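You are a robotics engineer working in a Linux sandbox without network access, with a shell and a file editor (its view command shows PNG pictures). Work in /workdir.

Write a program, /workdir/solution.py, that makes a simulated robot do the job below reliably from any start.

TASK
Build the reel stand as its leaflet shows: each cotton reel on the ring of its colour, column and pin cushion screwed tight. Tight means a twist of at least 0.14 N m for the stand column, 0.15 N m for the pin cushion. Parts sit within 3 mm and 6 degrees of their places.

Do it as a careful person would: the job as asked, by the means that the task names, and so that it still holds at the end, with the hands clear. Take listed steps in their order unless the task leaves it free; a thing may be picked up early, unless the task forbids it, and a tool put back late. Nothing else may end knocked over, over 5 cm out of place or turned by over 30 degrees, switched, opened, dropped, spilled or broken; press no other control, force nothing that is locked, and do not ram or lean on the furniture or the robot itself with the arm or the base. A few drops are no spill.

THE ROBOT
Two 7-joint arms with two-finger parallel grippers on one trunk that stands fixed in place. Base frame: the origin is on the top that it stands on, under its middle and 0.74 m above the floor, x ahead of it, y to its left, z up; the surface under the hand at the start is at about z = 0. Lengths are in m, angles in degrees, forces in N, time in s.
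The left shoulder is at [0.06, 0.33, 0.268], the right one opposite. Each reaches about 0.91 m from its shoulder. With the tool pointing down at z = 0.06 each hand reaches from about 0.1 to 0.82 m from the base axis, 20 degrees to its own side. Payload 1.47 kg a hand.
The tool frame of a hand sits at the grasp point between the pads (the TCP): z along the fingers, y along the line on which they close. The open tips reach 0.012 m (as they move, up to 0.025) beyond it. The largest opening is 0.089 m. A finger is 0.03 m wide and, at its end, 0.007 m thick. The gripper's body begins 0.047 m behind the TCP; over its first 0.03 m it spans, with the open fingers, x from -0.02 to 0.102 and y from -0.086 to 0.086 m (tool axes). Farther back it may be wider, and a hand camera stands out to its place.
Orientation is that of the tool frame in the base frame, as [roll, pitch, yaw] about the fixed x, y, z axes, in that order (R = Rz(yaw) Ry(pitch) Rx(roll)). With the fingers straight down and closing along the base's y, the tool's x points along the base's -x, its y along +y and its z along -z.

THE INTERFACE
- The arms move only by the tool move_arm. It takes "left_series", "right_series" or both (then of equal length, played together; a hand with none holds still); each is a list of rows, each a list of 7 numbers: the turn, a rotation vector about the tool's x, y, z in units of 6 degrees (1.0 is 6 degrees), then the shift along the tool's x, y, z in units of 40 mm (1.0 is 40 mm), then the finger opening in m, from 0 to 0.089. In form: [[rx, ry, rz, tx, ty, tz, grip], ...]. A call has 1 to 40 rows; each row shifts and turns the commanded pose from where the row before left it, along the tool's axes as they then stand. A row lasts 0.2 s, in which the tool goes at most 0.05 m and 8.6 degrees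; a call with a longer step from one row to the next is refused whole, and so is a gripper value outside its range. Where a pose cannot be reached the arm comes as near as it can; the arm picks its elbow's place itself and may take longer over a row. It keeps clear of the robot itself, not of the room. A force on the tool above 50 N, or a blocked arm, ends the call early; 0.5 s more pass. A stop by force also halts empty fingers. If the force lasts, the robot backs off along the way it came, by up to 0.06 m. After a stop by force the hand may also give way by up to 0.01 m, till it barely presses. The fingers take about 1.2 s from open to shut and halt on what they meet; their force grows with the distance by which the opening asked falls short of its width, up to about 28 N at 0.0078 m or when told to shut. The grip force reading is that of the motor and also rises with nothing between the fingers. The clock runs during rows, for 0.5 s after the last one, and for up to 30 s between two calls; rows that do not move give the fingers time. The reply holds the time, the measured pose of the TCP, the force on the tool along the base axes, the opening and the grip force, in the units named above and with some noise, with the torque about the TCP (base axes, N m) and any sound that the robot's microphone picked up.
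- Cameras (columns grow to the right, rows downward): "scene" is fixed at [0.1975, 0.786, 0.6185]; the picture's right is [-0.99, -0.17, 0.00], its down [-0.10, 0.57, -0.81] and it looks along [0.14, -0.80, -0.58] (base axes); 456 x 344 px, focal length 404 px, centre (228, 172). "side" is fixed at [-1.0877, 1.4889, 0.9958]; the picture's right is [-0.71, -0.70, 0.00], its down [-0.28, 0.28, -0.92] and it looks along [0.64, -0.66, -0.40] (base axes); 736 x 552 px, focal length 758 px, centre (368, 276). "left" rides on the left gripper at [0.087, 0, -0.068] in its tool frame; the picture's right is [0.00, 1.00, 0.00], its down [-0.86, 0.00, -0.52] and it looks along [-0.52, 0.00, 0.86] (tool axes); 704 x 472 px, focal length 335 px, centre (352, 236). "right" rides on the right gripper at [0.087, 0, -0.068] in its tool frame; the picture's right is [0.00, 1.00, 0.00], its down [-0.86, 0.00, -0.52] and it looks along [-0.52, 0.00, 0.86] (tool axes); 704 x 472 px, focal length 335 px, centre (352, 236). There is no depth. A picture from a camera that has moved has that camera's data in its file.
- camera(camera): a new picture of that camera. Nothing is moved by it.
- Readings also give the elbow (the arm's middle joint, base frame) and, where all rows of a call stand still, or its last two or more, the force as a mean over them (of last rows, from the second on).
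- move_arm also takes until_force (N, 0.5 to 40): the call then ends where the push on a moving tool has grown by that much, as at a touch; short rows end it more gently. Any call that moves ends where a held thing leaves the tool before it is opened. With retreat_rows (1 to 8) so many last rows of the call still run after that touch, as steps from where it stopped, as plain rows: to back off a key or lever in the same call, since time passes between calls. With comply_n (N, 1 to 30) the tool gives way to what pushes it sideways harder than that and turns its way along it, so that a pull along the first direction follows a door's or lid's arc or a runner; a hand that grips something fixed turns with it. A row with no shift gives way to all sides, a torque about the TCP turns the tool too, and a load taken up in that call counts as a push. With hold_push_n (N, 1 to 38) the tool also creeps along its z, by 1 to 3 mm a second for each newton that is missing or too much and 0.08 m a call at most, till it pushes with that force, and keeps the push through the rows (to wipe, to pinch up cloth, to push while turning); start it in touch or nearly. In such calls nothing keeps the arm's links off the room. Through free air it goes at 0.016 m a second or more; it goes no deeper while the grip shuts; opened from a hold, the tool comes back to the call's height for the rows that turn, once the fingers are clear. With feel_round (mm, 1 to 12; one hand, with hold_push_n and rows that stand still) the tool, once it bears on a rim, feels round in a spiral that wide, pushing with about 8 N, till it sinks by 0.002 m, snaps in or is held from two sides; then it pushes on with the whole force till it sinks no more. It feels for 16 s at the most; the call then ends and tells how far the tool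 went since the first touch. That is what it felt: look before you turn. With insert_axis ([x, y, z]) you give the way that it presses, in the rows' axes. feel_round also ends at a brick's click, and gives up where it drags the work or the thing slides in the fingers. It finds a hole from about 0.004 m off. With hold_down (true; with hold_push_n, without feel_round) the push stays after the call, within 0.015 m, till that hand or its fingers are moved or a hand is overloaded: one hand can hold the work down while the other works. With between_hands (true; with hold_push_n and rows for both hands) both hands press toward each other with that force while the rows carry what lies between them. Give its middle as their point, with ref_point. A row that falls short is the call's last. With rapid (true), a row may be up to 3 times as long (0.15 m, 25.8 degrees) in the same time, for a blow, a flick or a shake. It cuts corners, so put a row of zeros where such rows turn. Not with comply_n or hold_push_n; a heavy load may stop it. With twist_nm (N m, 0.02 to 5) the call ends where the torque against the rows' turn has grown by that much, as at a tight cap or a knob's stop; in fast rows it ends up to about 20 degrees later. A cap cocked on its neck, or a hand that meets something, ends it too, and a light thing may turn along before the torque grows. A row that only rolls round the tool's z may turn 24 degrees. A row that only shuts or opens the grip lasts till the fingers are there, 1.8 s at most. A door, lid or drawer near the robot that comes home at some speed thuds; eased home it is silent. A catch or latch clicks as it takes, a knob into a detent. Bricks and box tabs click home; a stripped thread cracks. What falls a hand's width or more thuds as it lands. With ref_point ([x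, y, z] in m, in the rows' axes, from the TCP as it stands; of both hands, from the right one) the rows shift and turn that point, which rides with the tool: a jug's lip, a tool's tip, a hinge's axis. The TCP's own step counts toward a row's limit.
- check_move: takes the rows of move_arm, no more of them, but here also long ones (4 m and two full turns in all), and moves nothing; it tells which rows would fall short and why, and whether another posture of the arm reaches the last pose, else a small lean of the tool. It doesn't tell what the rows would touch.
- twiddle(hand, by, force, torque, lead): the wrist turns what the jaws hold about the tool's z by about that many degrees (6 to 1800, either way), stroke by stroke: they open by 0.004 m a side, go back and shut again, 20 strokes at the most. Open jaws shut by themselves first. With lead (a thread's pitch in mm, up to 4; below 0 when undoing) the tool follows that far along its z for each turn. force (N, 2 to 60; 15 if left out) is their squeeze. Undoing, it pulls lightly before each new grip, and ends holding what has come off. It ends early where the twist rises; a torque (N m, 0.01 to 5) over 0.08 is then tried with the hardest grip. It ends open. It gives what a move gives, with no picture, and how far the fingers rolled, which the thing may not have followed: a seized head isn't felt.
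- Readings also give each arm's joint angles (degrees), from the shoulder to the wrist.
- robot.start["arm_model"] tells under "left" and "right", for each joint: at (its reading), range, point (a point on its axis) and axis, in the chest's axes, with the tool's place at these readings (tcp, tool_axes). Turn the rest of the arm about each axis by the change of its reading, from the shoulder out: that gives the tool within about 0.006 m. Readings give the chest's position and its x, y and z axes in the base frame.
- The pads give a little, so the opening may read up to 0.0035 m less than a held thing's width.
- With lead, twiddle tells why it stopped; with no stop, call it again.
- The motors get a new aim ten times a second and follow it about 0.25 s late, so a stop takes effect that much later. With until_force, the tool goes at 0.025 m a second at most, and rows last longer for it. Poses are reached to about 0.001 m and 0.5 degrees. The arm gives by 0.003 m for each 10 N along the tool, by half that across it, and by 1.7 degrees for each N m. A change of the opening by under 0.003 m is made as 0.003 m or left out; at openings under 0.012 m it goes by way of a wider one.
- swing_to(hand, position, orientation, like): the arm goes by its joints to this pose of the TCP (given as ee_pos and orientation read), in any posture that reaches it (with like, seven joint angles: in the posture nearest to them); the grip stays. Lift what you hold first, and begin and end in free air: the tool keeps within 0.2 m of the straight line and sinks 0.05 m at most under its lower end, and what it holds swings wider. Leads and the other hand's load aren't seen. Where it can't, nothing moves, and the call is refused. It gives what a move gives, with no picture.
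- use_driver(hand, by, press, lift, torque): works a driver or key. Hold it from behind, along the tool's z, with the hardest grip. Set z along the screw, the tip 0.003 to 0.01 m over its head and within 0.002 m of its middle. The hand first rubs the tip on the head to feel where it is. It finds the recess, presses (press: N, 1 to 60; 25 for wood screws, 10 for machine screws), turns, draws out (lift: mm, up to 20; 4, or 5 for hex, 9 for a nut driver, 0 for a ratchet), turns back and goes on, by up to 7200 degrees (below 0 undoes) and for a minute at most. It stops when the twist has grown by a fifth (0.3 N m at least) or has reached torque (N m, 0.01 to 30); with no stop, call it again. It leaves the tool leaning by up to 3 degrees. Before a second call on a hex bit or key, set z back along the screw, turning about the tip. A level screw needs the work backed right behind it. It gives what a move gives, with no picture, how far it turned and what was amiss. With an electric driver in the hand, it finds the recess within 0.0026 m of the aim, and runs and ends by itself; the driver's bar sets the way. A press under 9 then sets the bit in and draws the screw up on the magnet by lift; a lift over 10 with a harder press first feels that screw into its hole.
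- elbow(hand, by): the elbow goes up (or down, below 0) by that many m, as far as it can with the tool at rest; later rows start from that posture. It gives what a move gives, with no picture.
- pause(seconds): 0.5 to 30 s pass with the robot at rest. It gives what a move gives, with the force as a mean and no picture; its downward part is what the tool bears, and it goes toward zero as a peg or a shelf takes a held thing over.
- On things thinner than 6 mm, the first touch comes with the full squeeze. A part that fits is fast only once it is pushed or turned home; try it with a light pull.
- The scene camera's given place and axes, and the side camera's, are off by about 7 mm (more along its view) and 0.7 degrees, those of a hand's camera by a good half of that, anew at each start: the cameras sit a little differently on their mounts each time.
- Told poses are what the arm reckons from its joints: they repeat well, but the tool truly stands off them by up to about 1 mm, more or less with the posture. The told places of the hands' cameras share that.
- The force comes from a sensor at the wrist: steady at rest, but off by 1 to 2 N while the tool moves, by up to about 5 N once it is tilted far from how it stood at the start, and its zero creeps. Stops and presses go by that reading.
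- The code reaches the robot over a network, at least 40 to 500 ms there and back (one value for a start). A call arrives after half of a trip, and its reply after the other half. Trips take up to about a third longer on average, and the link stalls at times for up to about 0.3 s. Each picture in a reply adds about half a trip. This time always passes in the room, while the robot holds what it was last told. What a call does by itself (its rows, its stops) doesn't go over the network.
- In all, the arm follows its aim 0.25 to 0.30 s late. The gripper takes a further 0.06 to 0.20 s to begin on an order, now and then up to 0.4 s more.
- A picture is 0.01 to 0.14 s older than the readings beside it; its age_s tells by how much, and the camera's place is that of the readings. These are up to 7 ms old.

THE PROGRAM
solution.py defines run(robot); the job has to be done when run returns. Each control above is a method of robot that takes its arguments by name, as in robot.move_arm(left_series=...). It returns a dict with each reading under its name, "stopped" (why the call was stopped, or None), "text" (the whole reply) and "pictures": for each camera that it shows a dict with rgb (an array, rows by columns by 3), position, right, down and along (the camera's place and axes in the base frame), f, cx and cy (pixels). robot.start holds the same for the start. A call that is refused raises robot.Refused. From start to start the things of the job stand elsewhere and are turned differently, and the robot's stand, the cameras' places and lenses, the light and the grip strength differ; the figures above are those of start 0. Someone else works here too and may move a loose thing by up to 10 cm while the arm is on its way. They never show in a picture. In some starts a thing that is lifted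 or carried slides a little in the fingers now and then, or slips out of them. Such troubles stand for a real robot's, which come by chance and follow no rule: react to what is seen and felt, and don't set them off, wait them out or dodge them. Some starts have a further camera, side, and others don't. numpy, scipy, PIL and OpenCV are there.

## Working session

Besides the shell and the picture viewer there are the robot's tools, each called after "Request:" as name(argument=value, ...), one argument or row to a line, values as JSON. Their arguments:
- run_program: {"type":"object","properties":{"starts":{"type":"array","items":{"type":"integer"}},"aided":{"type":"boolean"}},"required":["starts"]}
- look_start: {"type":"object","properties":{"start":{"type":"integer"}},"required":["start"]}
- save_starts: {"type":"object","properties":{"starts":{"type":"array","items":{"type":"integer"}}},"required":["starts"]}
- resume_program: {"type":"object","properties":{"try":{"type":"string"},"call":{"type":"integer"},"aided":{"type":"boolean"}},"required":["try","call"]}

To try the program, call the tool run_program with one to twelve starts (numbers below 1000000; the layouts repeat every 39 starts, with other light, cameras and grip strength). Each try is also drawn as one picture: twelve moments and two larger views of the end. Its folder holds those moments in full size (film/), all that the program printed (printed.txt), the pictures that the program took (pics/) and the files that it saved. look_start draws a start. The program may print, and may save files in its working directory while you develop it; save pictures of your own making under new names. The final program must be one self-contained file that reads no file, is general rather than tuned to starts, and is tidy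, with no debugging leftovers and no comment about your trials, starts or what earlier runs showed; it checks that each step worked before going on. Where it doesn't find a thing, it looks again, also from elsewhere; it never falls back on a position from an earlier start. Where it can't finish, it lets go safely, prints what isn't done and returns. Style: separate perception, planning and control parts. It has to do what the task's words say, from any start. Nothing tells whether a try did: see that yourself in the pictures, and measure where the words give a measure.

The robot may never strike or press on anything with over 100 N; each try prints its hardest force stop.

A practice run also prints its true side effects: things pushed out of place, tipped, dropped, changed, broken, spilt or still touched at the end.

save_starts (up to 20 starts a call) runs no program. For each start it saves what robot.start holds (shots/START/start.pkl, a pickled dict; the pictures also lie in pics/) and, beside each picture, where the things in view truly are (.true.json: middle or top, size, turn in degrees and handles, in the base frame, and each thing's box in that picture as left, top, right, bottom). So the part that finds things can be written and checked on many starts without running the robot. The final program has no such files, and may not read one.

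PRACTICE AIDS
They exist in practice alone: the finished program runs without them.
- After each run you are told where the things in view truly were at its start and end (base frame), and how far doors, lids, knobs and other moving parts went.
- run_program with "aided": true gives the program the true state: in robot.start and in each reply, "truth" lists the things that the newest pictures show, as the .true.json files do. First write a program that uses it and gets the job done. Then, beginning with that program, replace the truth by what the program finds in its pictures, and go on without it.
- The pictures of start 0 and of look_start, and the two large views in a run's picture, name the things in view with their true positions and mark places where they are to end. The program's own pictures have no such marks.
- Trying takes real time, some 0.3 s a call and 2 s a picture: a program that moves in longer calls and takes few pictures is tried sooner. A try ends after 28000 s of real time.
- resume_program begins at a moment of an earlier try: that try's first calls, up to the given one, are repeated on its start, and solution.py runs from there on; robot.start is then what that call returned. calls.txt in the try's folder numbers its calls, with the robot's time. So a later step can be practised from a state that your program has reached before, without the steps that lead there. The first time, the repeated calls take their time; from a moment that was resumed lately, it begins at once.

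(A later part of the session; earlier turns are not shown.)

```bash
cd /workdir; for s in 24 37; do echo == $s; grep -n "" runs/019_start$s/log.txt | sed -n '/PLAN column/,/PLAN pin/p' | cut -c1-220 | head -42; done
```

```text
== 24
22:  132 c71 p22 PLAN column (175.3,27.0,24.0) t91 az-142 -> (90, 'right', 'cost 7.6 lean 91 open 0.043') dt 5
23:  141 c74 p23 confirmed column err(0.4,1.1,0.0) tilt 91/91 m 0.55
24:  147 c76 p23   reply right ['until_force'] (163.5,25.2,59.1) op 0.0437 F [-0.2  0.3  2.8] stopped in row 14 (right hand): TOUCH
25:  147 c76 p23 RECOVER Setback('the fingers met something on their way down') ['mount', 'take', 'close_on', 'go_round']
26:  160 c84 p25 find column [23, 24] (175.7,27.0,24.1) m 0.61 err(0.7,1.0,0.1) tilt 91/91
27:  160 c84 p25 PLAN column (175.7,27.0,24.1) t91 az-142 -> (90, 'left', 'cost 8.1 lean 106 open 0.043') dt 4
28:  176 c90 p26 confirmed column err(0.6,1.0,0.3) tilt 91/91 m 0.56
29:  184 c93 p26 shut left (179.7,29.8,39.6) op 0.0288
30:  194 c98 p27 inhand column 26 shift (-0.4,-0.3,0.0) ang 0.3 m 0.56 err(-0.3,-0.1,0.1) tilt 90/90 | before err(-0.7,0.1,0.0) tilt 90/90
31:  200 c100 p27   reply left ['until_force'] (312.0,-161.9,39.6) op 0.0288 F [-0.2  0.   1.2] stopped in row 13 (left hand): TOUCH
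32:  218 c111 p29 find column [27, 28] (318.4,-161.9,24.3) m 0.70 err(0.4,0.1,-0.7) tilt 91/91
33:  218 c111 p29 PLAN column (318.4,-161.9,24.3) t91 az0 -> (0, 'right', 'cost 2.5 lean 53 open 0.043') dt 1
34:  224 c114 p30 confirmed column err(0.4,0.2,-0.7) tilt 91/91 m 0.62
35:  232 c117 p30 shut right (328.9,-161.8,38.3) op 0.0288
36:  240 c121 p31 inhand column 30 shift (0.0,-0.1,0.0) ang 0.3 m 0.54 err(0.3,0.3,-0.2) tilt 0/0 | before err(0.3,0.3,-0.2) tilt 0/0
37:  245 c123 p31   reply right ['until_force'] (304.3,-154.6,74.2) op 0.0288 F [ 0.  -0.3  1.3] stopped in row 10 (right hand): TOUCH
38:  259 c133 p33 find column [31, 32] (316.1,-161.7,63.0) m 0.69 err(0.1,0.3,-1.0) tilt 0/0
39:  259 c133 p33 PLAN column (316.1,-161.7,63.0) t0 az0 -> (None, 'right', 'cost 0.1 lean 0 open 0.043') dt 0
40:  263 c136 p34 confirmed column err(0.0,0.4,-1.0) tilt 0/0 m 0.71
41:  271 c139 p34 shut right (316.3,-161.4,97.2) op 0.0293
42:  277 c143 p35 inhand column 34 shift (-0.0,-0.1,-0.0) ang 0.2 m 0.48 err(-0.1,0.5,0.1) tilt 0/0 | before err(-0.2,0.5,0.1) tilt 0/0
43:  277 c143 p35 foot [34] (299.7,2.4,29.0) yaw 6.0 sup 1.00 n 144 err(-0.3,0.4,-1.0) tilt 0/0 
44:  284 c145 p35   reply right ['until_force'] (299.7,2.3,128.4) op 0.0293 F [-0.6  0.   0.5] stopped in row 16 (right hand): TOUCH
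45:  284 c145 p35 press_home True z over seat (0.2,-0.3,4.7)
46:  324 c146 p35   reply right ['hand', 'by', 'force', 'torque', 'lead'] (299.5,2.2,125.6) op 0.0439 F [-0.3  0.2  0.3] fingers rolled: 540.0 | strokes: 4
47:  363 c147 p35   reply right ['hand', 'by', 'force', 'torque', 'lead'] (299.6,2.7,123.9) op 0.0439 F [-0.3  0.2  0.2] fingers rolled: 540.0 | strokes: 4
48:  400 c148 p35   reply right ['hand', 'by', 'force', 'torque', 'lead'] (299.5,2.3,122.9) op 0.0439 F [-0.4  0.1  0. ] fingers rolled: 318.0 | strokes: 4 | stopped: the twist at the wrist rose to the torque asked for
49:  413 c149 p35   reply right ['hand', 'by', 'force', 'torque', 'lead'] (299.6,2.1,122.8) op 0.0439 F [-0.5  0.2  0.2] fingers rolled: 1.0 | strokes: 2 | stopped: the twist at the wrist rose to the torque asked for
50:  418 c153 p36 foot [35] (299.8,2.3,29.0) yaw 6.0 sup 1.00 n 164 err(-0.2,0.3,-1.0) tilt 0/0 
51:  418 c153 p36 onmate column [35] off (-0.0,0.1,-0.4) m 0.51 err(-0.2,0.4,-0.9) tilt 0/0
52:  418 c153 p36 is_home column True
53:  433 c162 p38 find pin for the red ring [36, 37] (360.6,134.6,49.0) m 0.00 err(-0.4,0.6,0.0) tilt 0/0
54:  433 c162 p38 onmate pin for the red ring [36, 37] off (101.2,78.3,-4.1) m 0.68 err(-0.5,0.4,-0.1) tilt 0/0
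55:  433 c162 p38 PLAN pin for the red ring (360.5,134.4,48.9) t0 az7 -> (None, 'left', 'cost 0.2 lean 0 open 0.022') dt 0
== 37
21:  146 c73 p22 PLAN column (276.8,306.9,22.3) t88 az-138 -> (0, 'right', 'cost 5.4 lean 29 open 0.043') dt 2
22:  161 c78 p23 confirmed column err(1.6,0.7,-4.2) tilt 90/88 m 0.62
23:  168 c80 p23   reply right ['until_force'] (266.9,296.2,35.2) op 0.0428 F [-1.  -0.6  1. ] stopped in row 15 (right hand): TOUCH
24:  168 c80 p23 RECOVER Setback('the fingers met something on their way down') ['mount', 'take', 'close_on', 'go_round']
25:  193 c90 p25 find column [23, 24] (276.9,306.8,22.5) m 0.69 err(-0.1,0.8,-0.5) tilt 88/88
26:  193 c90 p25 PLAN column (276.9,306.8,22.5) t88 az-138 -> (90, 'left', 'cost 3.8 lean 97 open 0.043') dt 3
27:  200 c93 p26 confirmed column err(-0.2,0.8,-0.4) tilt 88/88 m 0.68
28:  208 c96 p26 shut left (270.3,300.8,39.7) op 0.0293
29:  218 c102 p27 inhand column 26 shift (0.4,0.2,0.1) ang 0.4 m 0.51 err(0.8,1.0,0.4) tilt 90/88 | before err(1.0,0.6,0.5) tilt 90/88
30:  224 c104 p27   reply left ['until_force'] (408.5,-36.5,40.7) op 0.0293 F [-0.3  0.3  0.4] stopped in row 13 (left hand): TOUCH
31:  242 c114 p29 find column [27, 28] (412.5,-45.0,24.6) m 0.66 err(0.5,1.0,-0.4) tilt 90/91
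32:  242 c114 p29 PLAN column (412.5,-45.0,24.6) t90 az134 -> (0, 'right', 'cost 2.5 lean 45 open 0.043') dt 1
33:  256 c120 p30 confirmed column err(0.6,0.0,-1.5) tilt 91/91 m 0.63
34:  265 c123 p30 shut right (403.3,-35.7,38.2) op 0.0288
35:  268 c125 p30   reply right ['hand', 'position', 'orientation', 'like'] (397.7,-56.4,231.9) op 0.0000 F [5.  1.7 7.9] stopped (right hand): the held thing left the tool
36:  268 c125 p30 RECOVER Setback('a swing ended early (stopped (right hand): the held thing left the tool; the commanded pose is now the measured one)') ['mount', 'set_down', 'approach', 'travel', 'swing']
37:  281 c134 p32 find column [30, 31] (408.9,-62.2,64.1) m 0.67 err(-0.1,-0.2,0.1) tilt 0/0
38:  288 c140 p34 find column [32, 33] (408.6,-62.3,64.1) m 0.69 err(-0.4,-0.3,0.1) tilt 0/0
39:  288 c140 p34 PLAN column (408.6,-62.3,64.1) t0 az0 -> (None, 'left', 'cost 0.6 lean 0 open 0.043') dt 0
40:  298 c145 p35 confirmed column err(-0.6,-0.0,-0.2) tilt 0/0 m 0.63
41:  308 c148 p35 shut left (408.4,-62.3,97.9) op 0.0288
42:  312 c152 p36 inhand column 35 shift (0.5,-0.1,0.1) ang 0.4 m 0.42 err(-0.4,-0.2,-0.4) tilt 0/0 | before err(-0.6,-0.6,-0.2) tilt 0/0
43:  312 c152 p36 foot [35] (251.6,-12.4,29.0) yaw 138.7 sup 1.00 n 156 err(0.6,0.6,-1.0) tilt 0/0 
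44:  319 c154 p36   reply left ['until_force'] (250.9,-13.6,128.9) op 0.0288 F [-0.5  0.1  0.2] stopped in row 17 (left hand): TOUCH
45:  319 c154 p36 press_home True z over seat (-0.1,0.7,5.2)
46:  353 c157 p36   reply left ['hand', 'by', 'force', 'torque', 'lead'] (251.5,-12.8,126.8) op 0.0435 F [-0.2  0.1 -0.2] fingers rolled: 540.0 | strokes: 4
47:  393 c158 p36   reply left ['hand', 'by', 'force', 'torque', 'lead'] (251.6,-12.6,124.6) op 0.0435 F [-0.2  0.1 -0.2] fingers rolled: 540.0 | strokes: 4
48:  429 c159 p36   reply left ['hand', 'by', 'force', 'torque', 'lead'] (251.6,-12.3,122.3) op 0.0435 F [-0.2 -0.1 -0.1] fingers rolled: 338.0 | strokes: 4 | stopped: the twist at the wrist rose to the torque asked for
49:  442 c160 p36   reply left ['hand', 'by', 'force', 'torque', 'lead'] (251.6,-12.5,122.2) op 0.0440 F [-0.2  0.1  0. ] fingers rolled: 1.0 | strokes: 2 | stopped: the twist at the wrist rose to the torque asked for
50:  447 c164 p37 foot [36] (251.7,-12.1,29.0) yaw 138.7 sup 0.99 n 158 err(0.7,0.9,-1.0) tilt 0/0 
51:  447 c164 p37 onmate column [36] off (0.2,-0.1,-0.6) m 0.55 err(0.7,1.1,-1.1) tilt 0/0
52:  447 c164 p37 is_home column True
53:  456 c170 p39 find pin for the red ring [37, 38] (447.7,264.5,13.4) m 0.47 err(58.7,17.5,-35.6) tilt 87/0
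54:  456 c170 p39 onmate pin for the red ring [37, 38] off (13.1,-245.4,-4.0) m 0.52 err(0.2,1.0,-0.0) tilt 1/0
55:  456 c170 p39 PLAN pin for the red ring (393.2,128.0,49.0) t1 az-116 -> (None, 'left', 'cost 0.2 lean 0 open 0.022') dt 0
```

```bash
cd /workdir; cat src/g_look.py src/c3_parts.py
```

```text
# =============================================================================
# Control: getting about and looking
# =============================================================================

PARKED = np.radians([-52, -4, 0, 112, 0, 72, 0])
SURVEY_LANES = {"right": (-0.04, -0.22, -0.40), "left": (0.04, 0.20, 0.36)}
# A sweep goes out along the lanes and back: the x of the point looked at, the azimuth and the elevation.
SWEEPS = (((0.33, 180, 70), (0.26, 0, 65)), ((0.42, 150, 62), (0.20, -35, 72)), ((0.28, 215, 75), (0.34, 40, 70)))
LOOSE_PARTS = [("dish", ""), ("column", ""), ("cushion", "")] + [("reel", colour) for colour in COLOURS] + [("thimble", "")]
# The least match with which a thing counts as seen.
SEEN = {"column": 0.42, "pin": 0.43, "reel": 0.40, "thimble": 0.27, "dish": 0.50, "cushion": 0.45}
FIXTURE_SEEN = 0.5
LEVEL = 2.0


class Lookout:
    """Takes the hands about, and keeps the scene up to date from their cameras."""

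    def __init__(self, robot):
        self.scene = Scene()
        self.arms = {name: Arm(robot, name) for name in HANDS}
        self.space = Space(self.scene, self.arms)
        self.planner = Planner(self.space)
        self.sweeps = 0
        self.close_ups = {}

    def travel(self, arm, tool, joints):
        """Swing to the tool pose by a free way, with the other arm out of it."""
        other = self.space.other(arm)
        if not other.parked:
            self.park(other)
        barred = []
        while len(barred) < 4:
            way = self.space.way(arm, joints, barred)
            if way is None:
                break
            try:
                for posture in way:
                    arm.swing(tool if posture is way[-1] else arm.kinematics.tools(posture)[0], posture)
                return
            except Refusal:
                barred.append((arm.joints, posture))
        raise Setback("there is no free way for the arm")

    def go(self, arm, tool):
        found = self.space.postures(arm, [tool])
        if not found:
            raise Setback("a place is out of reach")
        self.travel(arm, tool, found[0][0])

    def park(self, arm):
        if np.abs(arm.joints - PARKED).max() > 0.3:
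            self.travel(arm, arm.kinematics.tools(PARKED)[0], PARKED)
        arm.waiting = arm.joints

    def look(self, arm):
        arm.pause()
        return View(arm.picture(), arm.camera, arm.pose, arm.opening, self.space.robot_hulls(arm))

    def sweep(self):
        """Views of the whole table; each sweep takes them from other sides than the last."""
        (near, far), views = SWEEPS[self.sweeps % len(SWEEPS)], []
        for name, lanes in SURVEY_LANES.items():
            arm, own = self.arms[name], []
            self.park(self.space.other(arm))
            for (x, azimuth, elevation), y in [(near, y) for y in lanes] + [(far, y) for y in lanes[::-1]]:
                with suppress(Setback):
                    self.go(arm, viewpoint(np.array([x, y, 0]), 0.37, azimuth, elevation))
                    own.append(self.look(arm))
            if own and not self.sweeps:
                balance_colours(arm.camera, own)
            views += own
        self.sweeps += 1
        if not views:
            raise Setback("the table cannot be seen")
        return views

    def close_views(self, arm, target, count, ignore, distance=0.17, elevations=(56, 68, 80)):
        """Views of a place from several sides."""
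        views, azimuths = [], []
        for _ in range(count):
            for tool, joints, azimuth in islice(self.planner.viewpoints(arm, target, distance, elevations, azimuths, ignore), 4):
                with suppress(Setback):
                    self.travel(arm, tool, joints)
                    views.append(self.look(arm))
                    azimuths.append(azimuth)
                    break
        return views

    def survey(self):
        """Find everything, and set each camera's mount right by the foot's rings."""
        scene, views = self.scene, self.sweep()
        scene.parts.clear()
        self.read_fixtures(views)
        scene.parts += [Part("pin", place, colour) for place, colour in zip(scene.pin_places(), COLOURS)]
        scene.parts.append(Part("peg", pose(), fitted=True))
        scene.move_foot(scene.foot.pose)
        self.calibrate(views)
        self.read_fixtures(views)
        matches = {}
        for kind, colour in LOOSE_PARTS:
            part = Part(kind, pose(), colour)
            part.pose, matches[part] = find_part(views, scene, part)
            scene.parts.append(part)
            part.lost = matches[part] < SEEN[kind] - 0.12
        for reel in scene.all("reel"):
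            recolour(views, scene, reel)
        for part, match in matches.items():
            if match < SEEN[part.kind] + 0.1:
                with suppress(Setback):
                    self.locate(part)

    def calibrate(self, far=()):
        """Set each camera's mount right, and the foot's pose, by views of the foot's rings from all sides."""
        scene = self.scene
        for arm in sorted(self.arms.values(), key=lambda arm: arm.parked):
            close = self.close_views(arm, scene.foot.at(FOOT_TOP), 4, scene.stand(), 0.19, (60, 75))
            views, mount = [view for view in far if view.camera is arm.camera] + close, arm.camera.mount
            foot = replace(scene.foot, pose=fit_outline(views, scene.foot, foot_edges, [6, 6, 6, 5, 5, 6],
                                                        (14, 10, 8, 5, 3, 2), camera=arm.camera).pose)
            rocking = 0.0 if foot.tilt < LEVEL else 0.2
            foot.pose = shifted(foot.pose, -foot.hull()[:, 2].min() * UP) if rocking else scene.levelled(foot.pose)
            foot.pose = fit_outline(views, foot, foot_edges, [3, 3, 0, rocking, rocking, 2], (8, 5, 3, 2, 2),
                                    camera=arm.camera).pose
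            if len(close) < 2 or min(fit_outline([view], foot, foot_edges, [0] * 6, (2,)).support for view in close) < 0.5:
                arm.camera.mount = mount
                raise Setback("the views of the foot do not agree")
            scene.move_foot(foot.pose)

    def read_fixtures(self, views):
        scene = self.scene
        foot, foot_match = find_foot(Evidence(views))
        evidence = Evidence(views, [foot])
        board, board_match = find_board(evidence)
        block, block_match = find_block(evidence, board, area_round(scene.block.pose[:3, 3], 0.15) if scene.block else TABLE_AREA)
        leaflet, leaflet_match = find_leaflet(evidence, board)
        if not scene.foot and min(foot_match, board_match, block_match, leaflet_match) < FIXTURE_SEEN:
            raise Setback("the foot, the board, the pin block or the leaflet was not found")
        scene.move_block(best_fitting(views, [scene.block, block], block_edges))
        scene.board = best_fitting(views, [scene.board, board], board_edges)
        scene.leaflet = best_fitting(views, [scene.leaflet, leaflet], leaflet_edges)
        scene.foot = scene.foot or foot
        if judge_foot(views, scene) < 0.4 and foot_match > FIXTURE_SEEN - 0.1:
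            scene.move_foot(self.settled(views, foot, foot_edges, scene.stand()[1:]).pose)

    def settled(self, views, foot, outline, hiding):
        """The fit of a foot that may have been moved, and may be tilted."""
        fit = fit_outline(views, foot, outline, [4, 4, 2, 4, 4, 4], (9, 5, 3, 2, 2), hiding)
        if angle_between(fit.pose[:3, 2], UP) > LEVEL and self.scene.inside_board(fit.pose[:3, 3]) < 0.02:
            return fit
        return fit_outline(views, replace(foot, pose=self.scene.levelled(fit.pose)), outline, [2, 2, 0, 0, 0, 2], (5, 3, 2, 2), hiding)

    def read_foot(self, views, held=()):
        """Refit the stand; if it is not where it was, search the views for it. True if it has moved."""
        scene, before = self.scene, self.scene.foot.pose
        on_it = scene.stand()[1:]
        outline, hiding = stand_edges([part for part in on_it if part.kind == "column"]), on_it + list(held)
        fit = fit_outline(views, scene.foot, outline, [2, 2, 0, 0, 0, 2], (9, 5, 3, 2, 2), hiding)
        if fit.support < 0.45:
            scene.move_foot(find_foot(Evidence(views, held), area_round(scene.foot.middle, 0.2))[0].pose)
            fit = self.settled(views, scene.foot, outline, hiding)
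        if fit.support < 0.45 or fit.count < 25:
            scene.move_foot(before)
            raise Setback("the foot is not to be seen")
        scene.move_foot(fit.pose)
        return separation(before, fit.pose)[0] > 6 * MM or separation(before, fit.pose)[1] > 6

    def look_at_foot(self):
        scene = self.scene
        for arm in self.arms_near(scene.foot):
            views = self.close_views(arm, scene.foot.at(FOOT_TOP), 3, scene.stand(), 0.24, (60, 72))
            if len(views) > 1:
                self.read_foot(views)
                return views
        raise Setback("the foot cannot be looked at")

    def arms_near(self, part):
        """The arms, the one better placed for the part first."""
        def cost(arm):
            distance = np.linalg.norm((arm.kinematics.shoulder - part.middle)[:2])
            return max(0.24 - distance, distance - 0.5, 0) + 0.05 * arm.parked

        return sorted(self.arms.values(), key=cost)

    def margin(self, part, place, match):
        """By how much a match is better than is needed; a pin stands out little from its block."""
        return match - SEEN[part.kind] + 0.12 * self.scene.stored(replace(part, pose=place, lost=False))

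    def inspect(self, part):
        """Look closely, from two sides, round where the part was. True if it is there."""
        scene, views = self.scene, []
        for arm in self.arms_near(part):
            views += self.close_views(arm, part.middle, 2 - len(views), [part])
        if not views:
            return False
        loose = find_part(views, scene, part, area_round(part.middle, 0.15), [part.middle])
        on_mate = find_on_mates(views, scene, part)
        place, match = on_mate if self.margin(part, *on_mate) > self.margin(part, *loose) - 0.03 else loose
        if self.margin(part, place, match) < 0:
            return False
        moved = np.linalg.norm(carry(place, part.shape.middle) - part.middle) > 0.04
        part.pose, part.lost, self.close_ups = straightened(scene, replace(part, pose=place)), False, {part: views}
        if moved:
            return self.inspect(part)
        if part.kind == "reel":
            recolour(views, scene, part)
        self.refresh(views, [other for other in scene.loose() if other is not part
                             and np.linalg.norm(other.middle - part.middle) < 0.13], 0.12)
        return True

    def refresh(self, views, parts, reach):
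        """Find again, within reach of where they were, those of the parts that the views do not bear out."""
        for part in parts:
            if judge(views, part, self.scene.things(but=[part])) < SEEN[part.kind] + 0.05:
                place, match = find_part(views, self.scene, part, area_round(part.middle, reach), [part.middle])
                if match > SEEN[part.kind] + 0.08:
                    part.pose, part.lost = place, False

    def locate(self, part):
        """Find a part that is not on the stand: where it was, else anywhere on the table."""
        if not part.lost and self.inspect(part):
            return
        part.lost, views = True, self.sweep()
        self.read_fixtures(views)
        self.refresh(views, self.scene.loose(), 0.3)
        for place, match in sorted([find_part(views, self.scene, part), find_on_mates(views, self.scene, part)],
                                   key=lambda found: -self.margin(part, *found)):
            if self.margin(part, place, match) > -0.1:
                part.pose = place
                if self.inspect(part):
                    return
        raise Setback("it was not found")

    def confirm(self, arm, part):
        """A last look from above the part, just before the hand goes down to it."""
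        scene, view = self.scene, self.look(arm)
        others = scene.things(but=[part])
        trial, _ = polished(self.close_ups.get(part, []) + [view], part, part.pose, others, (2, 2, 2, 3, 3, 0))
        _, match = polished([view], trial, trial.pose, others, (0.7, 0.7, 0.7, 1, 1, 0))
        if self.margin(part, part.pose, match) < -0.06:
            raise Setback("it is not where it was")
        part.pose = straightened(scene, trial)

    def read_load(self, arm):
        """See how the held part lies in the fingers."""
        part, view = arm.load, self.look(arm)
        if not arm.holding:
            raise Setback("it slipped out of the fingers")
        hold, match = find_in_hand(view, part, arm.grasp.hold)
        if match > SEEN[part.kind] - 0.15:
            arm.grasp = replace(arm.grasp, hold=hold)
        part.pose = arm.pose @ arm.grasp.hold
        return view

    def read_bearing(self, arm):
        """The same while the part bears on the rim of its mate, and where that is."""
        part, view = arm.load, self.look(arm)
        part.pose = arm.pose @ arm.grasp.hold
        with suppress(Setback):
            self.read_foot([view], [part])
        hold, match = find_on_rim(view, part, arm.grasp.hold, self.scene.seat(part, FITTINGS[part.kind].entry)[2, 3])
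        if match > SEEN[part.kind] - 0.15:
            arm.grasp = replace(arm.grasp, hold=hold)
        part.pose = arm.pose @ arm.grasp.hold

    def is_home(self, views, part):
        """Whether the views show the part in its seat."""
        place, match = find_on_mates(views, self.scene, part)
        offset = carry(inverse(self.scene.seat(part)), carry(place, part.shape.middle)) - part.shape.middle
        return match > SEEN[part.kind] - 0.08 and np.abs(offset).max() < 2.8 * MM \
            and angle_between(place[:3, 2], self.scene.foot.axis) < 6
# =============================================================================
# Perception: finding the small parts, on the table, on the stand and in the hand
# =============================================================================

REST_TILTS = {"column": (90, 0), "pin": (90, 0), "reel": (0, 90, 60), "thimble": (0, 90, 130, 180),
              "dish": (0, 180), "cushion": (0, 70, 165)}
# The materials by which a part is first spotted, each with the height and the size of its patch.
TELLTALES = {"column": [("dark", 0.020, 0.014)], "pin": [("wood", 0.009, 0.005), ("wood", 0.039, 0.005)],
             "reel": [("thread", 0.025, 0.010), ("wood", 0.048, 0.011), ("wood", 0.020, 0.011)],
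             "thimble": [("grey", 0.016, 0.006)], "dish": [("wood", 0.015, 0.024)], "cushion": [("red", 0.034, 0.016)]}


class Looks:
    """For each angle between a part's axis and the eye: points that show it, points just beside it, and its edges."""

    STEP, INSIDE, BESIDE, EDGES = 5, 64, 24, 64

    def __init__(self, kind):
        part = Part(kind, pose(), COLOURS[0])
        self.shape = part.shape
        towards = [np.array([np.sin(a), 0, np.cos(a)]) for a in np.radians(np.arange(0, 181, self.STEP))]
        self.points, self.segments = map(np.array, zip(*map(self._surface, towards)))
        self.weights = np.repeat([1 / self.INSIDE, -0.6 / self.BESIDE], [self.INSIDE, self.BESIDE])
        outlines = [turned_edges(part, self.shape.middle + 0.2 * toward, MM) for toward in towards]
        counts = np.array([len(edges.points) for edges in outlines])
        outlines = [edges[np.linspace(0, count - 1, self.EDGES).astype(int)] for edges, count in zip(outlines, counts)]
        self.edge_points = np.array([edges.points - self.shape.middle for edges in outlines])
        self.edge_tangents = np.array([edges.tangents for edges in outlines])
        self.edge_lengths = counts / counts.mean()

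    def _surface(self, toward):
        shape = self.shape
        spread = (np.arange(1000)[:, None] * [0.7548777, 0.5698403]) % 1 * 2 - 1
        half = np.array([shape.radius, shape.radius * abs(toward[2]) + shape.height / 2 * toward[0]]) + 6 * MM
        probe = (spread * half) @ [EY, np.cross(toward, EY)] + shape.bound * toward
        nearest, least = probe.copy(), np.full(len(probe), np.inf)
        for _ in range(24):
            distance = shape.distance(probe + shape.middle)
            nearer = (distance < least) & (least > 0.3 * MM)
            nearest[nearer], least[nearer] = probe[nearer], distance[nearer]
            probe = probe - np.maximum(distance, 0.3 * MM)[:, None] * toward
        chosen = nearest[np.concatenate([np.resize(np.flatnonzero(least <= 0.3 * MM), self.INSIDE),
                                         np.resize(np.flatnonzero((least > 2 * MM) & (least < 6 * MM)), self.BESIDE)])]
        section = np.column_stack([np.hypot(chosen[:, 0], chosen[:, 1]), chosen[:, 2] + shape.middle[2]])
        return chosen, np.argmin([rod_distance(section, corner, corner + run, 0)
                                  for corner, run in zip(shape.outline, shape.runs)], 0)

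    def facing(self, eye, middles, axes):
        """For parts with these middles and axes: which of the looks the eye sees, and in what axes."""
        toward = unit(eye - middles)
        cosine = (toward * axes).sum(1)
        side = unit(toward - cosine[:, None] * axes + 1e-9)
        angles = np.round(np.degrees(np.arccos(np.clip(cosine, -1, 1))) / self.STEP).astype(int)
        return angles, np.stack([side, np.cross(axes, side), axes], 1)


LOOKS = {kind: Looks(kind) for kind in FITTINGS}


def match_terms(evidence, part, middles, axes):
    """For each place of the part: how well the materials agree, how well the edges, and in how many views."""
    looks = LOOKS[part.kind]
    materials = np.array([MATERIALS.index(name) for name in part.materials])[looks.segments]
    colour, coloured, edge, edged = np.zeros((4, len(middles)))
    for view in evidence.showing(middles.mean(0), part.shape.bound + np.ptp(middles, axis=0).max() / 2):
        angles, frames = looks.facing(view.eye, middles, axes)
        shown, chances = evidence.read(view, middles[:, None] + looks.points[angles] @ frames, materials[angles])
        colour += chances @ looks.weights
        coloured += shown @ np.maximum(looks.weights, 0)
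        shown, clearness = evidence.read_edges(view, middles[:, None] + looks.edge_points[angles] @ frames,
                                               looks.edge_tangents[angles] @ frames)
        edge += shown.mean(1) * 0.25 + (clearness - 0.25 * shown).mean(1) * looks.edge_lengths[angles]
        edged += shown.mean(1)
    return colour / (coloured + 0.2), edge / (edged + 0.2), coloured


def match_part(evidence, part, middles, axes):
    colour, edge, _ = match_terms(evidence, part, middles, axes)
    return (colour + edge) / 2


def judge(views, part, others):
    """How well the views bear out the part where it is thought to be, from 0 to 1."""
    return float(match_part(LayeredEvidence(views, others), part, part.middle[None], part.axis[None])[0])


def thread_colour(views, reel, others):
    """The colour of a reel's thread, and its share of all the votes."""
    looks, evidence, votes = LOOKS["reel"], LayeredEvidence(views, others), np.full(len(COLOURS), 1e-6)
    for view in views:
        (angle,), (frame,) = looks.facing(view.eye, reel.middle[None], reel.axis[None])
        thread = (np.array(reel.shape.materials)[looks.segments[angle]] == "thread") & (looks.weights > 0)
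        points = reel.middle + looks.points[angle, thread] @ frame
        votes += [evidence.read(view, points, MATERIALS.index(colour))[1].sum() for colour in COLOURS]
    return COLOURS[votes.argmax()], votes.max() / (votes.sum() + 2)


def recolour(views, scene, reel):
    """If the reel is clearly of another colour than was thought, swap the two names. True if so."""
    colour, share = thread_colour(views, reel, scene.things(but=[reel]))
    twin = next(other for other in scene.all("reel") if other.colour == colour)
    if twin is reel or twin.fitted or share < 0.6:
        return False
    reel.colour, twin.colour = twin.colour, reel.colour
    return True


def resting(shape, scene, figures):
    """Middles and axes of a shape that lies on the floor; figures are x, y, azimuth and tilt."""
    azimuth, tilt = np.radians(figures[:, 2:].T)
    axes = np.column_stack([np.sin(tilt) * np.cos(azimuth), np.sin(tilt) * np.sin(azimuth), np.cos(tilt)])
    across = np.column_stack([-np.sin(azimuth), np.cos(azimuth), 0 * tilt])
    rims = (shape.rings(8) - shape.middle) @ np.stack([np.cross(across, axes), across, axes], 1)
    rims[..., :2] += figures[:, None, :2]
    return np.column_stack([figures[:, :2], (scene.floor(rims) - rims[..., 2]).max(1)]), axes


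def centred(shape, middle, axis):
    return pose(middle - shape.middle[2] * axis, axes_along(axis))


def rest_pose(shape, scene, spot, azimuth, tilt):
    (middle,), (axis,) = resting(shape, scene, np.array([[*spot[:2], azimuth, tilt]], float))
    return centred(shape, middle, axis)


def rest_near(evidence, scene, part, spot, tilt, reach):
    """The best way for the part to rest near the spot at about that tilt, and its match."""
    starts = [(*spot[:2], azimuth, tilt) for azimuth in range(0, 360, 45 if tilt % 180 else 120)]
    best, score = climb(lambda figures: match_part(evidence, part, *resting(part.shape, scene, figures)),
                        starts, [reach, reach, 22, 6 if tilt % 180 or part.kind == "dish" else 0], rounds=7)
    return rest_pose(part.shape, scene, best[:2], *best[2:]), score


def hovering(scene, part):
    """How far the part's lowest point is above the floor."""
    rims = carry(part.pose, part.shape.rings(24))
    return float((rims[:, 2] - scene.floor(rims)).min())


def polished(views, part, guess, others, spread=(3, 3, 3, 8, 8, 0)):
    """A copy of the part with its outline fitted from a guess, and how well the views bear it out."""
    trial = replace(part, pose=guess)
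    trial.pose = fit_outline(views, trial, turned_edges, spread, (5, 3, 2, 2), others).pose
    return trial, judge(views, trial, others)


def clashes(part, others):
    """Whether the part would take up the room of another thing."""
    core = np.array([part.at(share * part.shape.height) for share in (0.25, 0.5, 0.75)])
    return any(other.distance(core).min() < 0 or (isinstance(other, Part) and other.kind == part.kind
               and np.linalg.norm(other.middle - part.middle) < 1.4 * part.shape.radius) for other in others)


def find_part(views, scene, part, area=TABLE_AREA, hints=()):
    """The pose in which a loose part best explains the views, and how well, from 0 to 1."""
    others, size = scene.things(but=[part]), TELLTALES[part.kind][0][2]
    evidence = Evidence(views, [thing for thing in others if thing is not scene.foot or part.kind == "column"]
                        + (scene.frame() if part.kind == "pin" else []))

    def spots():
        yield from hints
        for material, height, width in TELLTALES[part.kind]:
            yield from evidence.peaks(part.colour if material == "thread" else material, height, width, area, 5, scene)

    guesses, tried = [], []
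    for spot in spots():
        if all(np.linalg.norm((spot - earlier)[:2]) > size for earlier in tried):
            guesses += [rest_near(evidence, scene, part, spot, tilt, 0.6 * size + 2 * MM) for tilt in REST_TILTS[part.kind]]
            tried.append(spot)
        if max(score for _, score in guesses) > 0.55:
            break
    guesses = [guess for guess, _ in sorted(guesses, key=lambda each: -each[1])[:4]]
    guesses += [part.pose] * (len(hints) > 0)
    if part.kind == "column" and guesses:
        guesses.append(pose(carry(guesses[0], COLUMN_BODY * UP), axes_along(-guesses[0][:3, 2])))
    results = [(part.pose, 0.0)]
    for guess in guesses:
        trial, score = polished(views, part, guess, others)
        in_the_open = match_terms(evidence, trial, trial.middle[None], trial.axis[None])[2] > 0.3
        if in_the_open and not clashes(trial, others):
            results.append((trial.pose, score * scene.likelihood(trial.middle)
                            - 0.02 * max(0, abs(hovering(scene, trial)) / MM - 2.5)))
    return max(results, key=lambda result: result[1])


def find_on_mates(views, scene, part):
    """The same for a part that sits on or over its seat, or for a pin in the block."""
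    fitting, others = FITTINGS[part.kind], scene.things(but=[part])
    guesses = [scene.seat(part, raised) for raised in np.arange(0, fitting.entry + MM, 5 * MM)]
    if part.kind == "pin":
        leans = [pose()] + [pose(-MM * side, axes_along(UP + 0.11 * side)) for side in spokes(1, 1)]
        guesses += [place @ lean for place in scene.pin_places() for lean in leans
                    if all(pin.distance(carry(place, 0.01 * UP)) > 0 for pin in others if pin in scene.all("pin"))]
    trials = sorted((replace(part, pose=guess) for guess in guesses), key=lambda trial: -judge(views, trial, others))[:2]
    trial, score = max((polished(views, part, trial.pose, others,
                                 (1, 1, 0.3, 2, 2, 0) if scene.stored(trial) else (0.4, 0.4, 3, 1, 1, 0))
                        for trial in trials), key=lambda result: result[1])
    return trial.pose, score


def find_in_hand(view, part, hold):
    """How a held part lies in the tool frame now, and how well the view bears that out.

    One view tells little along its line of sight, so a slide or swivel is believed only if it explains it clearly better."""
    pinch = pose([0, 0, fingertip_reach(view.opening) - 10 * MM])
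    place, pads = inverse(pinch) @ hold, Box(view.tool @ pinch, np.zeros(3))
    down = -UP @ view.tool[:3, :3]
    firm, loose = [0.6, 0.4, 0.2, 0.5, 0.7, 0.5], [1.2 + 3 * abs(down[0]), 0.4, 1.2 + 3 * abs(down[2]), 0.7, 3, 0.7]
    results = []
    for spread, slide, swivel in [(firm, 0, 0)] + [(loose, *start) for start in grid([0, 5, 11], [0, -7, 7, -18, 18])]:
        fit = fit_outline([view], pads, lambda _, eye: placed_edges(part, place, eye), spread, (5, 3, 2, 2),
                          start=[slide * down[0], 0, slide * down[2], 0, swivel, 0])
        trial = replace(part, pose=fit.pose @ place)
        match = judge([view], trial, ())
        merit = 0.6 * match + 0.4 * fit.support + (0.05 if spread is firm else -0.03 * fit.strain)
        results.append((inverse(view.tool) @ trial.pose, match, merit))
    return max(results, key=lambda result: result[2])[:2]


def find_on_rim(view, part, hold, height):
    """The same for a held part whose underside bears on something of a known height, which settles the line of sight."""
    place = view.tool @ hold
    low, pivot, results = place[:3, 3], carry(place, max(part.shape.height, 0.05) * UP), []
    for way in (low - view.eye, place[:3, 2]):
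        guess = low + way * (height - low[2]) / way[2]
        trial = replace(part, pose=pose(guess, axes_along(pivot - guess, view.tool[:3, 0])))
        fit = fit_outline([view], trial, turned_edges, [1.5, 1, 0.05, 0.7, 1.5, 0], (6, 4, 3, 2, 2))
        match = judge([view], replace(part, pose=fit.pose), ())
        results.append((inverse(view.tool) @ fit.pose, match, 0.6 * match + 0.4 * fit.support))
    return max(results, key=lambda result: result[2])[:2]


def straightened(scene, part):
    """The part's pose, without the small tilt that cannot be there if it stands on a level floor."""
    level = np.ptp(scene.floor(carry(part.pose, 0.5 * part.shape.radius * spokes(1, 1)))) < MM
    stands = level and part.tilt < (3 if part.kind == "dish" else 8) and hovering(scene, part) < 3 * MM
    return centred(part.shape, part.middle, UP) if stands and not scene.stored(part) else part.pose


def judge_foot(views, scene):
    return fit_outline(views, scene.foot, foot_edges, [1, 1, 1, 0.5, 0.5, 1], (3, 2), scene.stand()[1:]).support
```

```bash
cd /workdir; for s in 19 28 36; do echo == $s; grep -n "" runs/019_start$s/log.txt | sed -n '/PLAN dish/,/PLAN cushion/p' | cut -c1-260 | grep -v " foot \[" | head -42; done
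```

```text
== 19
237: 1329 c639 p144 PLAN dish (210.1,173.1,16.7) t11 az94 -> (None, 'right', 'cost 3.5 lean 12 open 0.089') dt 4
238: 1338 c642 p145 confirmed dish err(0.1,0.5,-0.8) tilt 11/10 m 0.78
239: 1346 c645 p145 shut right (209.9,174.1,27.1) op 0.0809
240: 1353 c649 p146 inhand dish 145 shift (-0.7,0.0,0.0) ang 0.8 m 0.72 err(0.4,-0.6,-0.5) tilt 1/0 | before err(-0.1,-0.1,-0.3) tilt 0/0
242: 1362 c651 p146   reply right ['until_force'] (231.6,-179.5,147.3) op 0.0809 F [-0.5 -0.4  0.3] stopped in row 22 (right hand): TOUCH
243: 1362 c651 p146 press_home True z over seat (0.4,-0.4,-0.3)
245: 1368 c656 p147 onmate dish [146] off (0.3,-0.1,-0.9) m 0.76 err(-0.2,-0.4,-1.4) tilt 1/0
246: 1368 c656 p147 is_home dish True
247: 1376 c662 p149 find cushion [147, 148] (393.5,-463.4,35.4) m 0.67 err(0.5,0.6,-2.6) tilt 5/0
248: 1376 c662 p149 PLAN cushion (393.5,-463.4,35.4) t5 az-83 -> (None, 'right', 'cost 0.5 lean 0 open 0.064') dt 0
== 28
220: 1165 c572 p130 PLAN dish (257.6,236.1,13.7) t9 az88 -> (None, 'right', 'cost 1.8 lean 0 open 0.089') dt 3
221: 1179 c577 p131 confirmed dish err(-0.4,0.2,-1.3) tilt 9/7 m 0.80
222: 1188 c580 p131 shut right (257.8,237.1,24.0) op 0.0797
223: 1193 c584 p132 inhand dish 131 shift (0.1,0.1,-0.0) ang 0.1 m 0.60 err(-0.3,0.8,-0.6) tilt 0/2 | before err(-0.4,0.7,-0.7) tilt 0/2
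225: 1202 c586 p132   reply right ['until_force'] (229.0,-129.9,146.6) op 0.0797 F [ 0.2  2.2 -0.1] stopped in row 22 (right hand): TOUCH
226: 1202 c586 p132 press_home True z over seat (-0.1,-0.1,-0.2)
228: 1208 c591 p133 onmate dish [132] off (0.5,0.1,0.2) m 0.75 err(0.1,-0.6,-0.3) tilt 1/0
229: 1208 c591 p133 is_home dish True
230: 1216 c597 p135 find cushion [133, 134] (443.7,-475.9,27.5) m 0.70 err(-0.3,0.1,-1.5) tilt 1/0
231: 1216 c597 p135 PLAN cushion (443.7,-475.9,27.5) t0 az0 -> (None, 'right', 'cost 0.3 lean 0 open 0.064') dt 0
== 36
213:  979 c515 p117 PLAN dish (199.1,256.6,16.1) t11 az177 -> (None, 'right', 'cost 5.3 lean 25 open 0.089') dt 3
214:  985 c518 p118 confirmed dish err(-0.9,0.7,-0.9) tilt 11/11 m 0.78
215:  992 c521 p118 shut right (200.7,255.6,26.8) op 0.0803
216:  996 c525 p119 inhand dish 118 shift (-0.4,-0.0,-0.1) ang 0.3 m 0.67 err(-1.1,-0.0,0.2) tilt 0/0 | before err(-0.8,-0.1,-0.0) tilt 0/0
218: 1005 c527 p119   reply right ['until_force'] (346.2,14.2,146.5) op 0.0803 F [-0.4  0.7  1.4] stopped in row 22 (right hand): TOUCH
219: 1005 c527 p119 press_home True z over seat (-0.2,-0.0,0.0)
221: 1010 c532 p120 onmate dish [119] off (0.2,-0.0,-1.1) m 0.78 err(-0.4,0.2,-1.6) tilt 0/0
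222: 1010 c532 p120 is_home dish True
223: 1018 c539 p122 find cushion [120, 121] (206.9,-46.0,36.8) m 0.68 err(-0.1,-0.0,-1.2) tilt 1/0
224: 1018 c539 p122 PLAN cushion (206.9,-46.0,36.8) t1 az58 -> (None, 'right', 'cost 0.2 lean 0 open 0.064') dt 0
```

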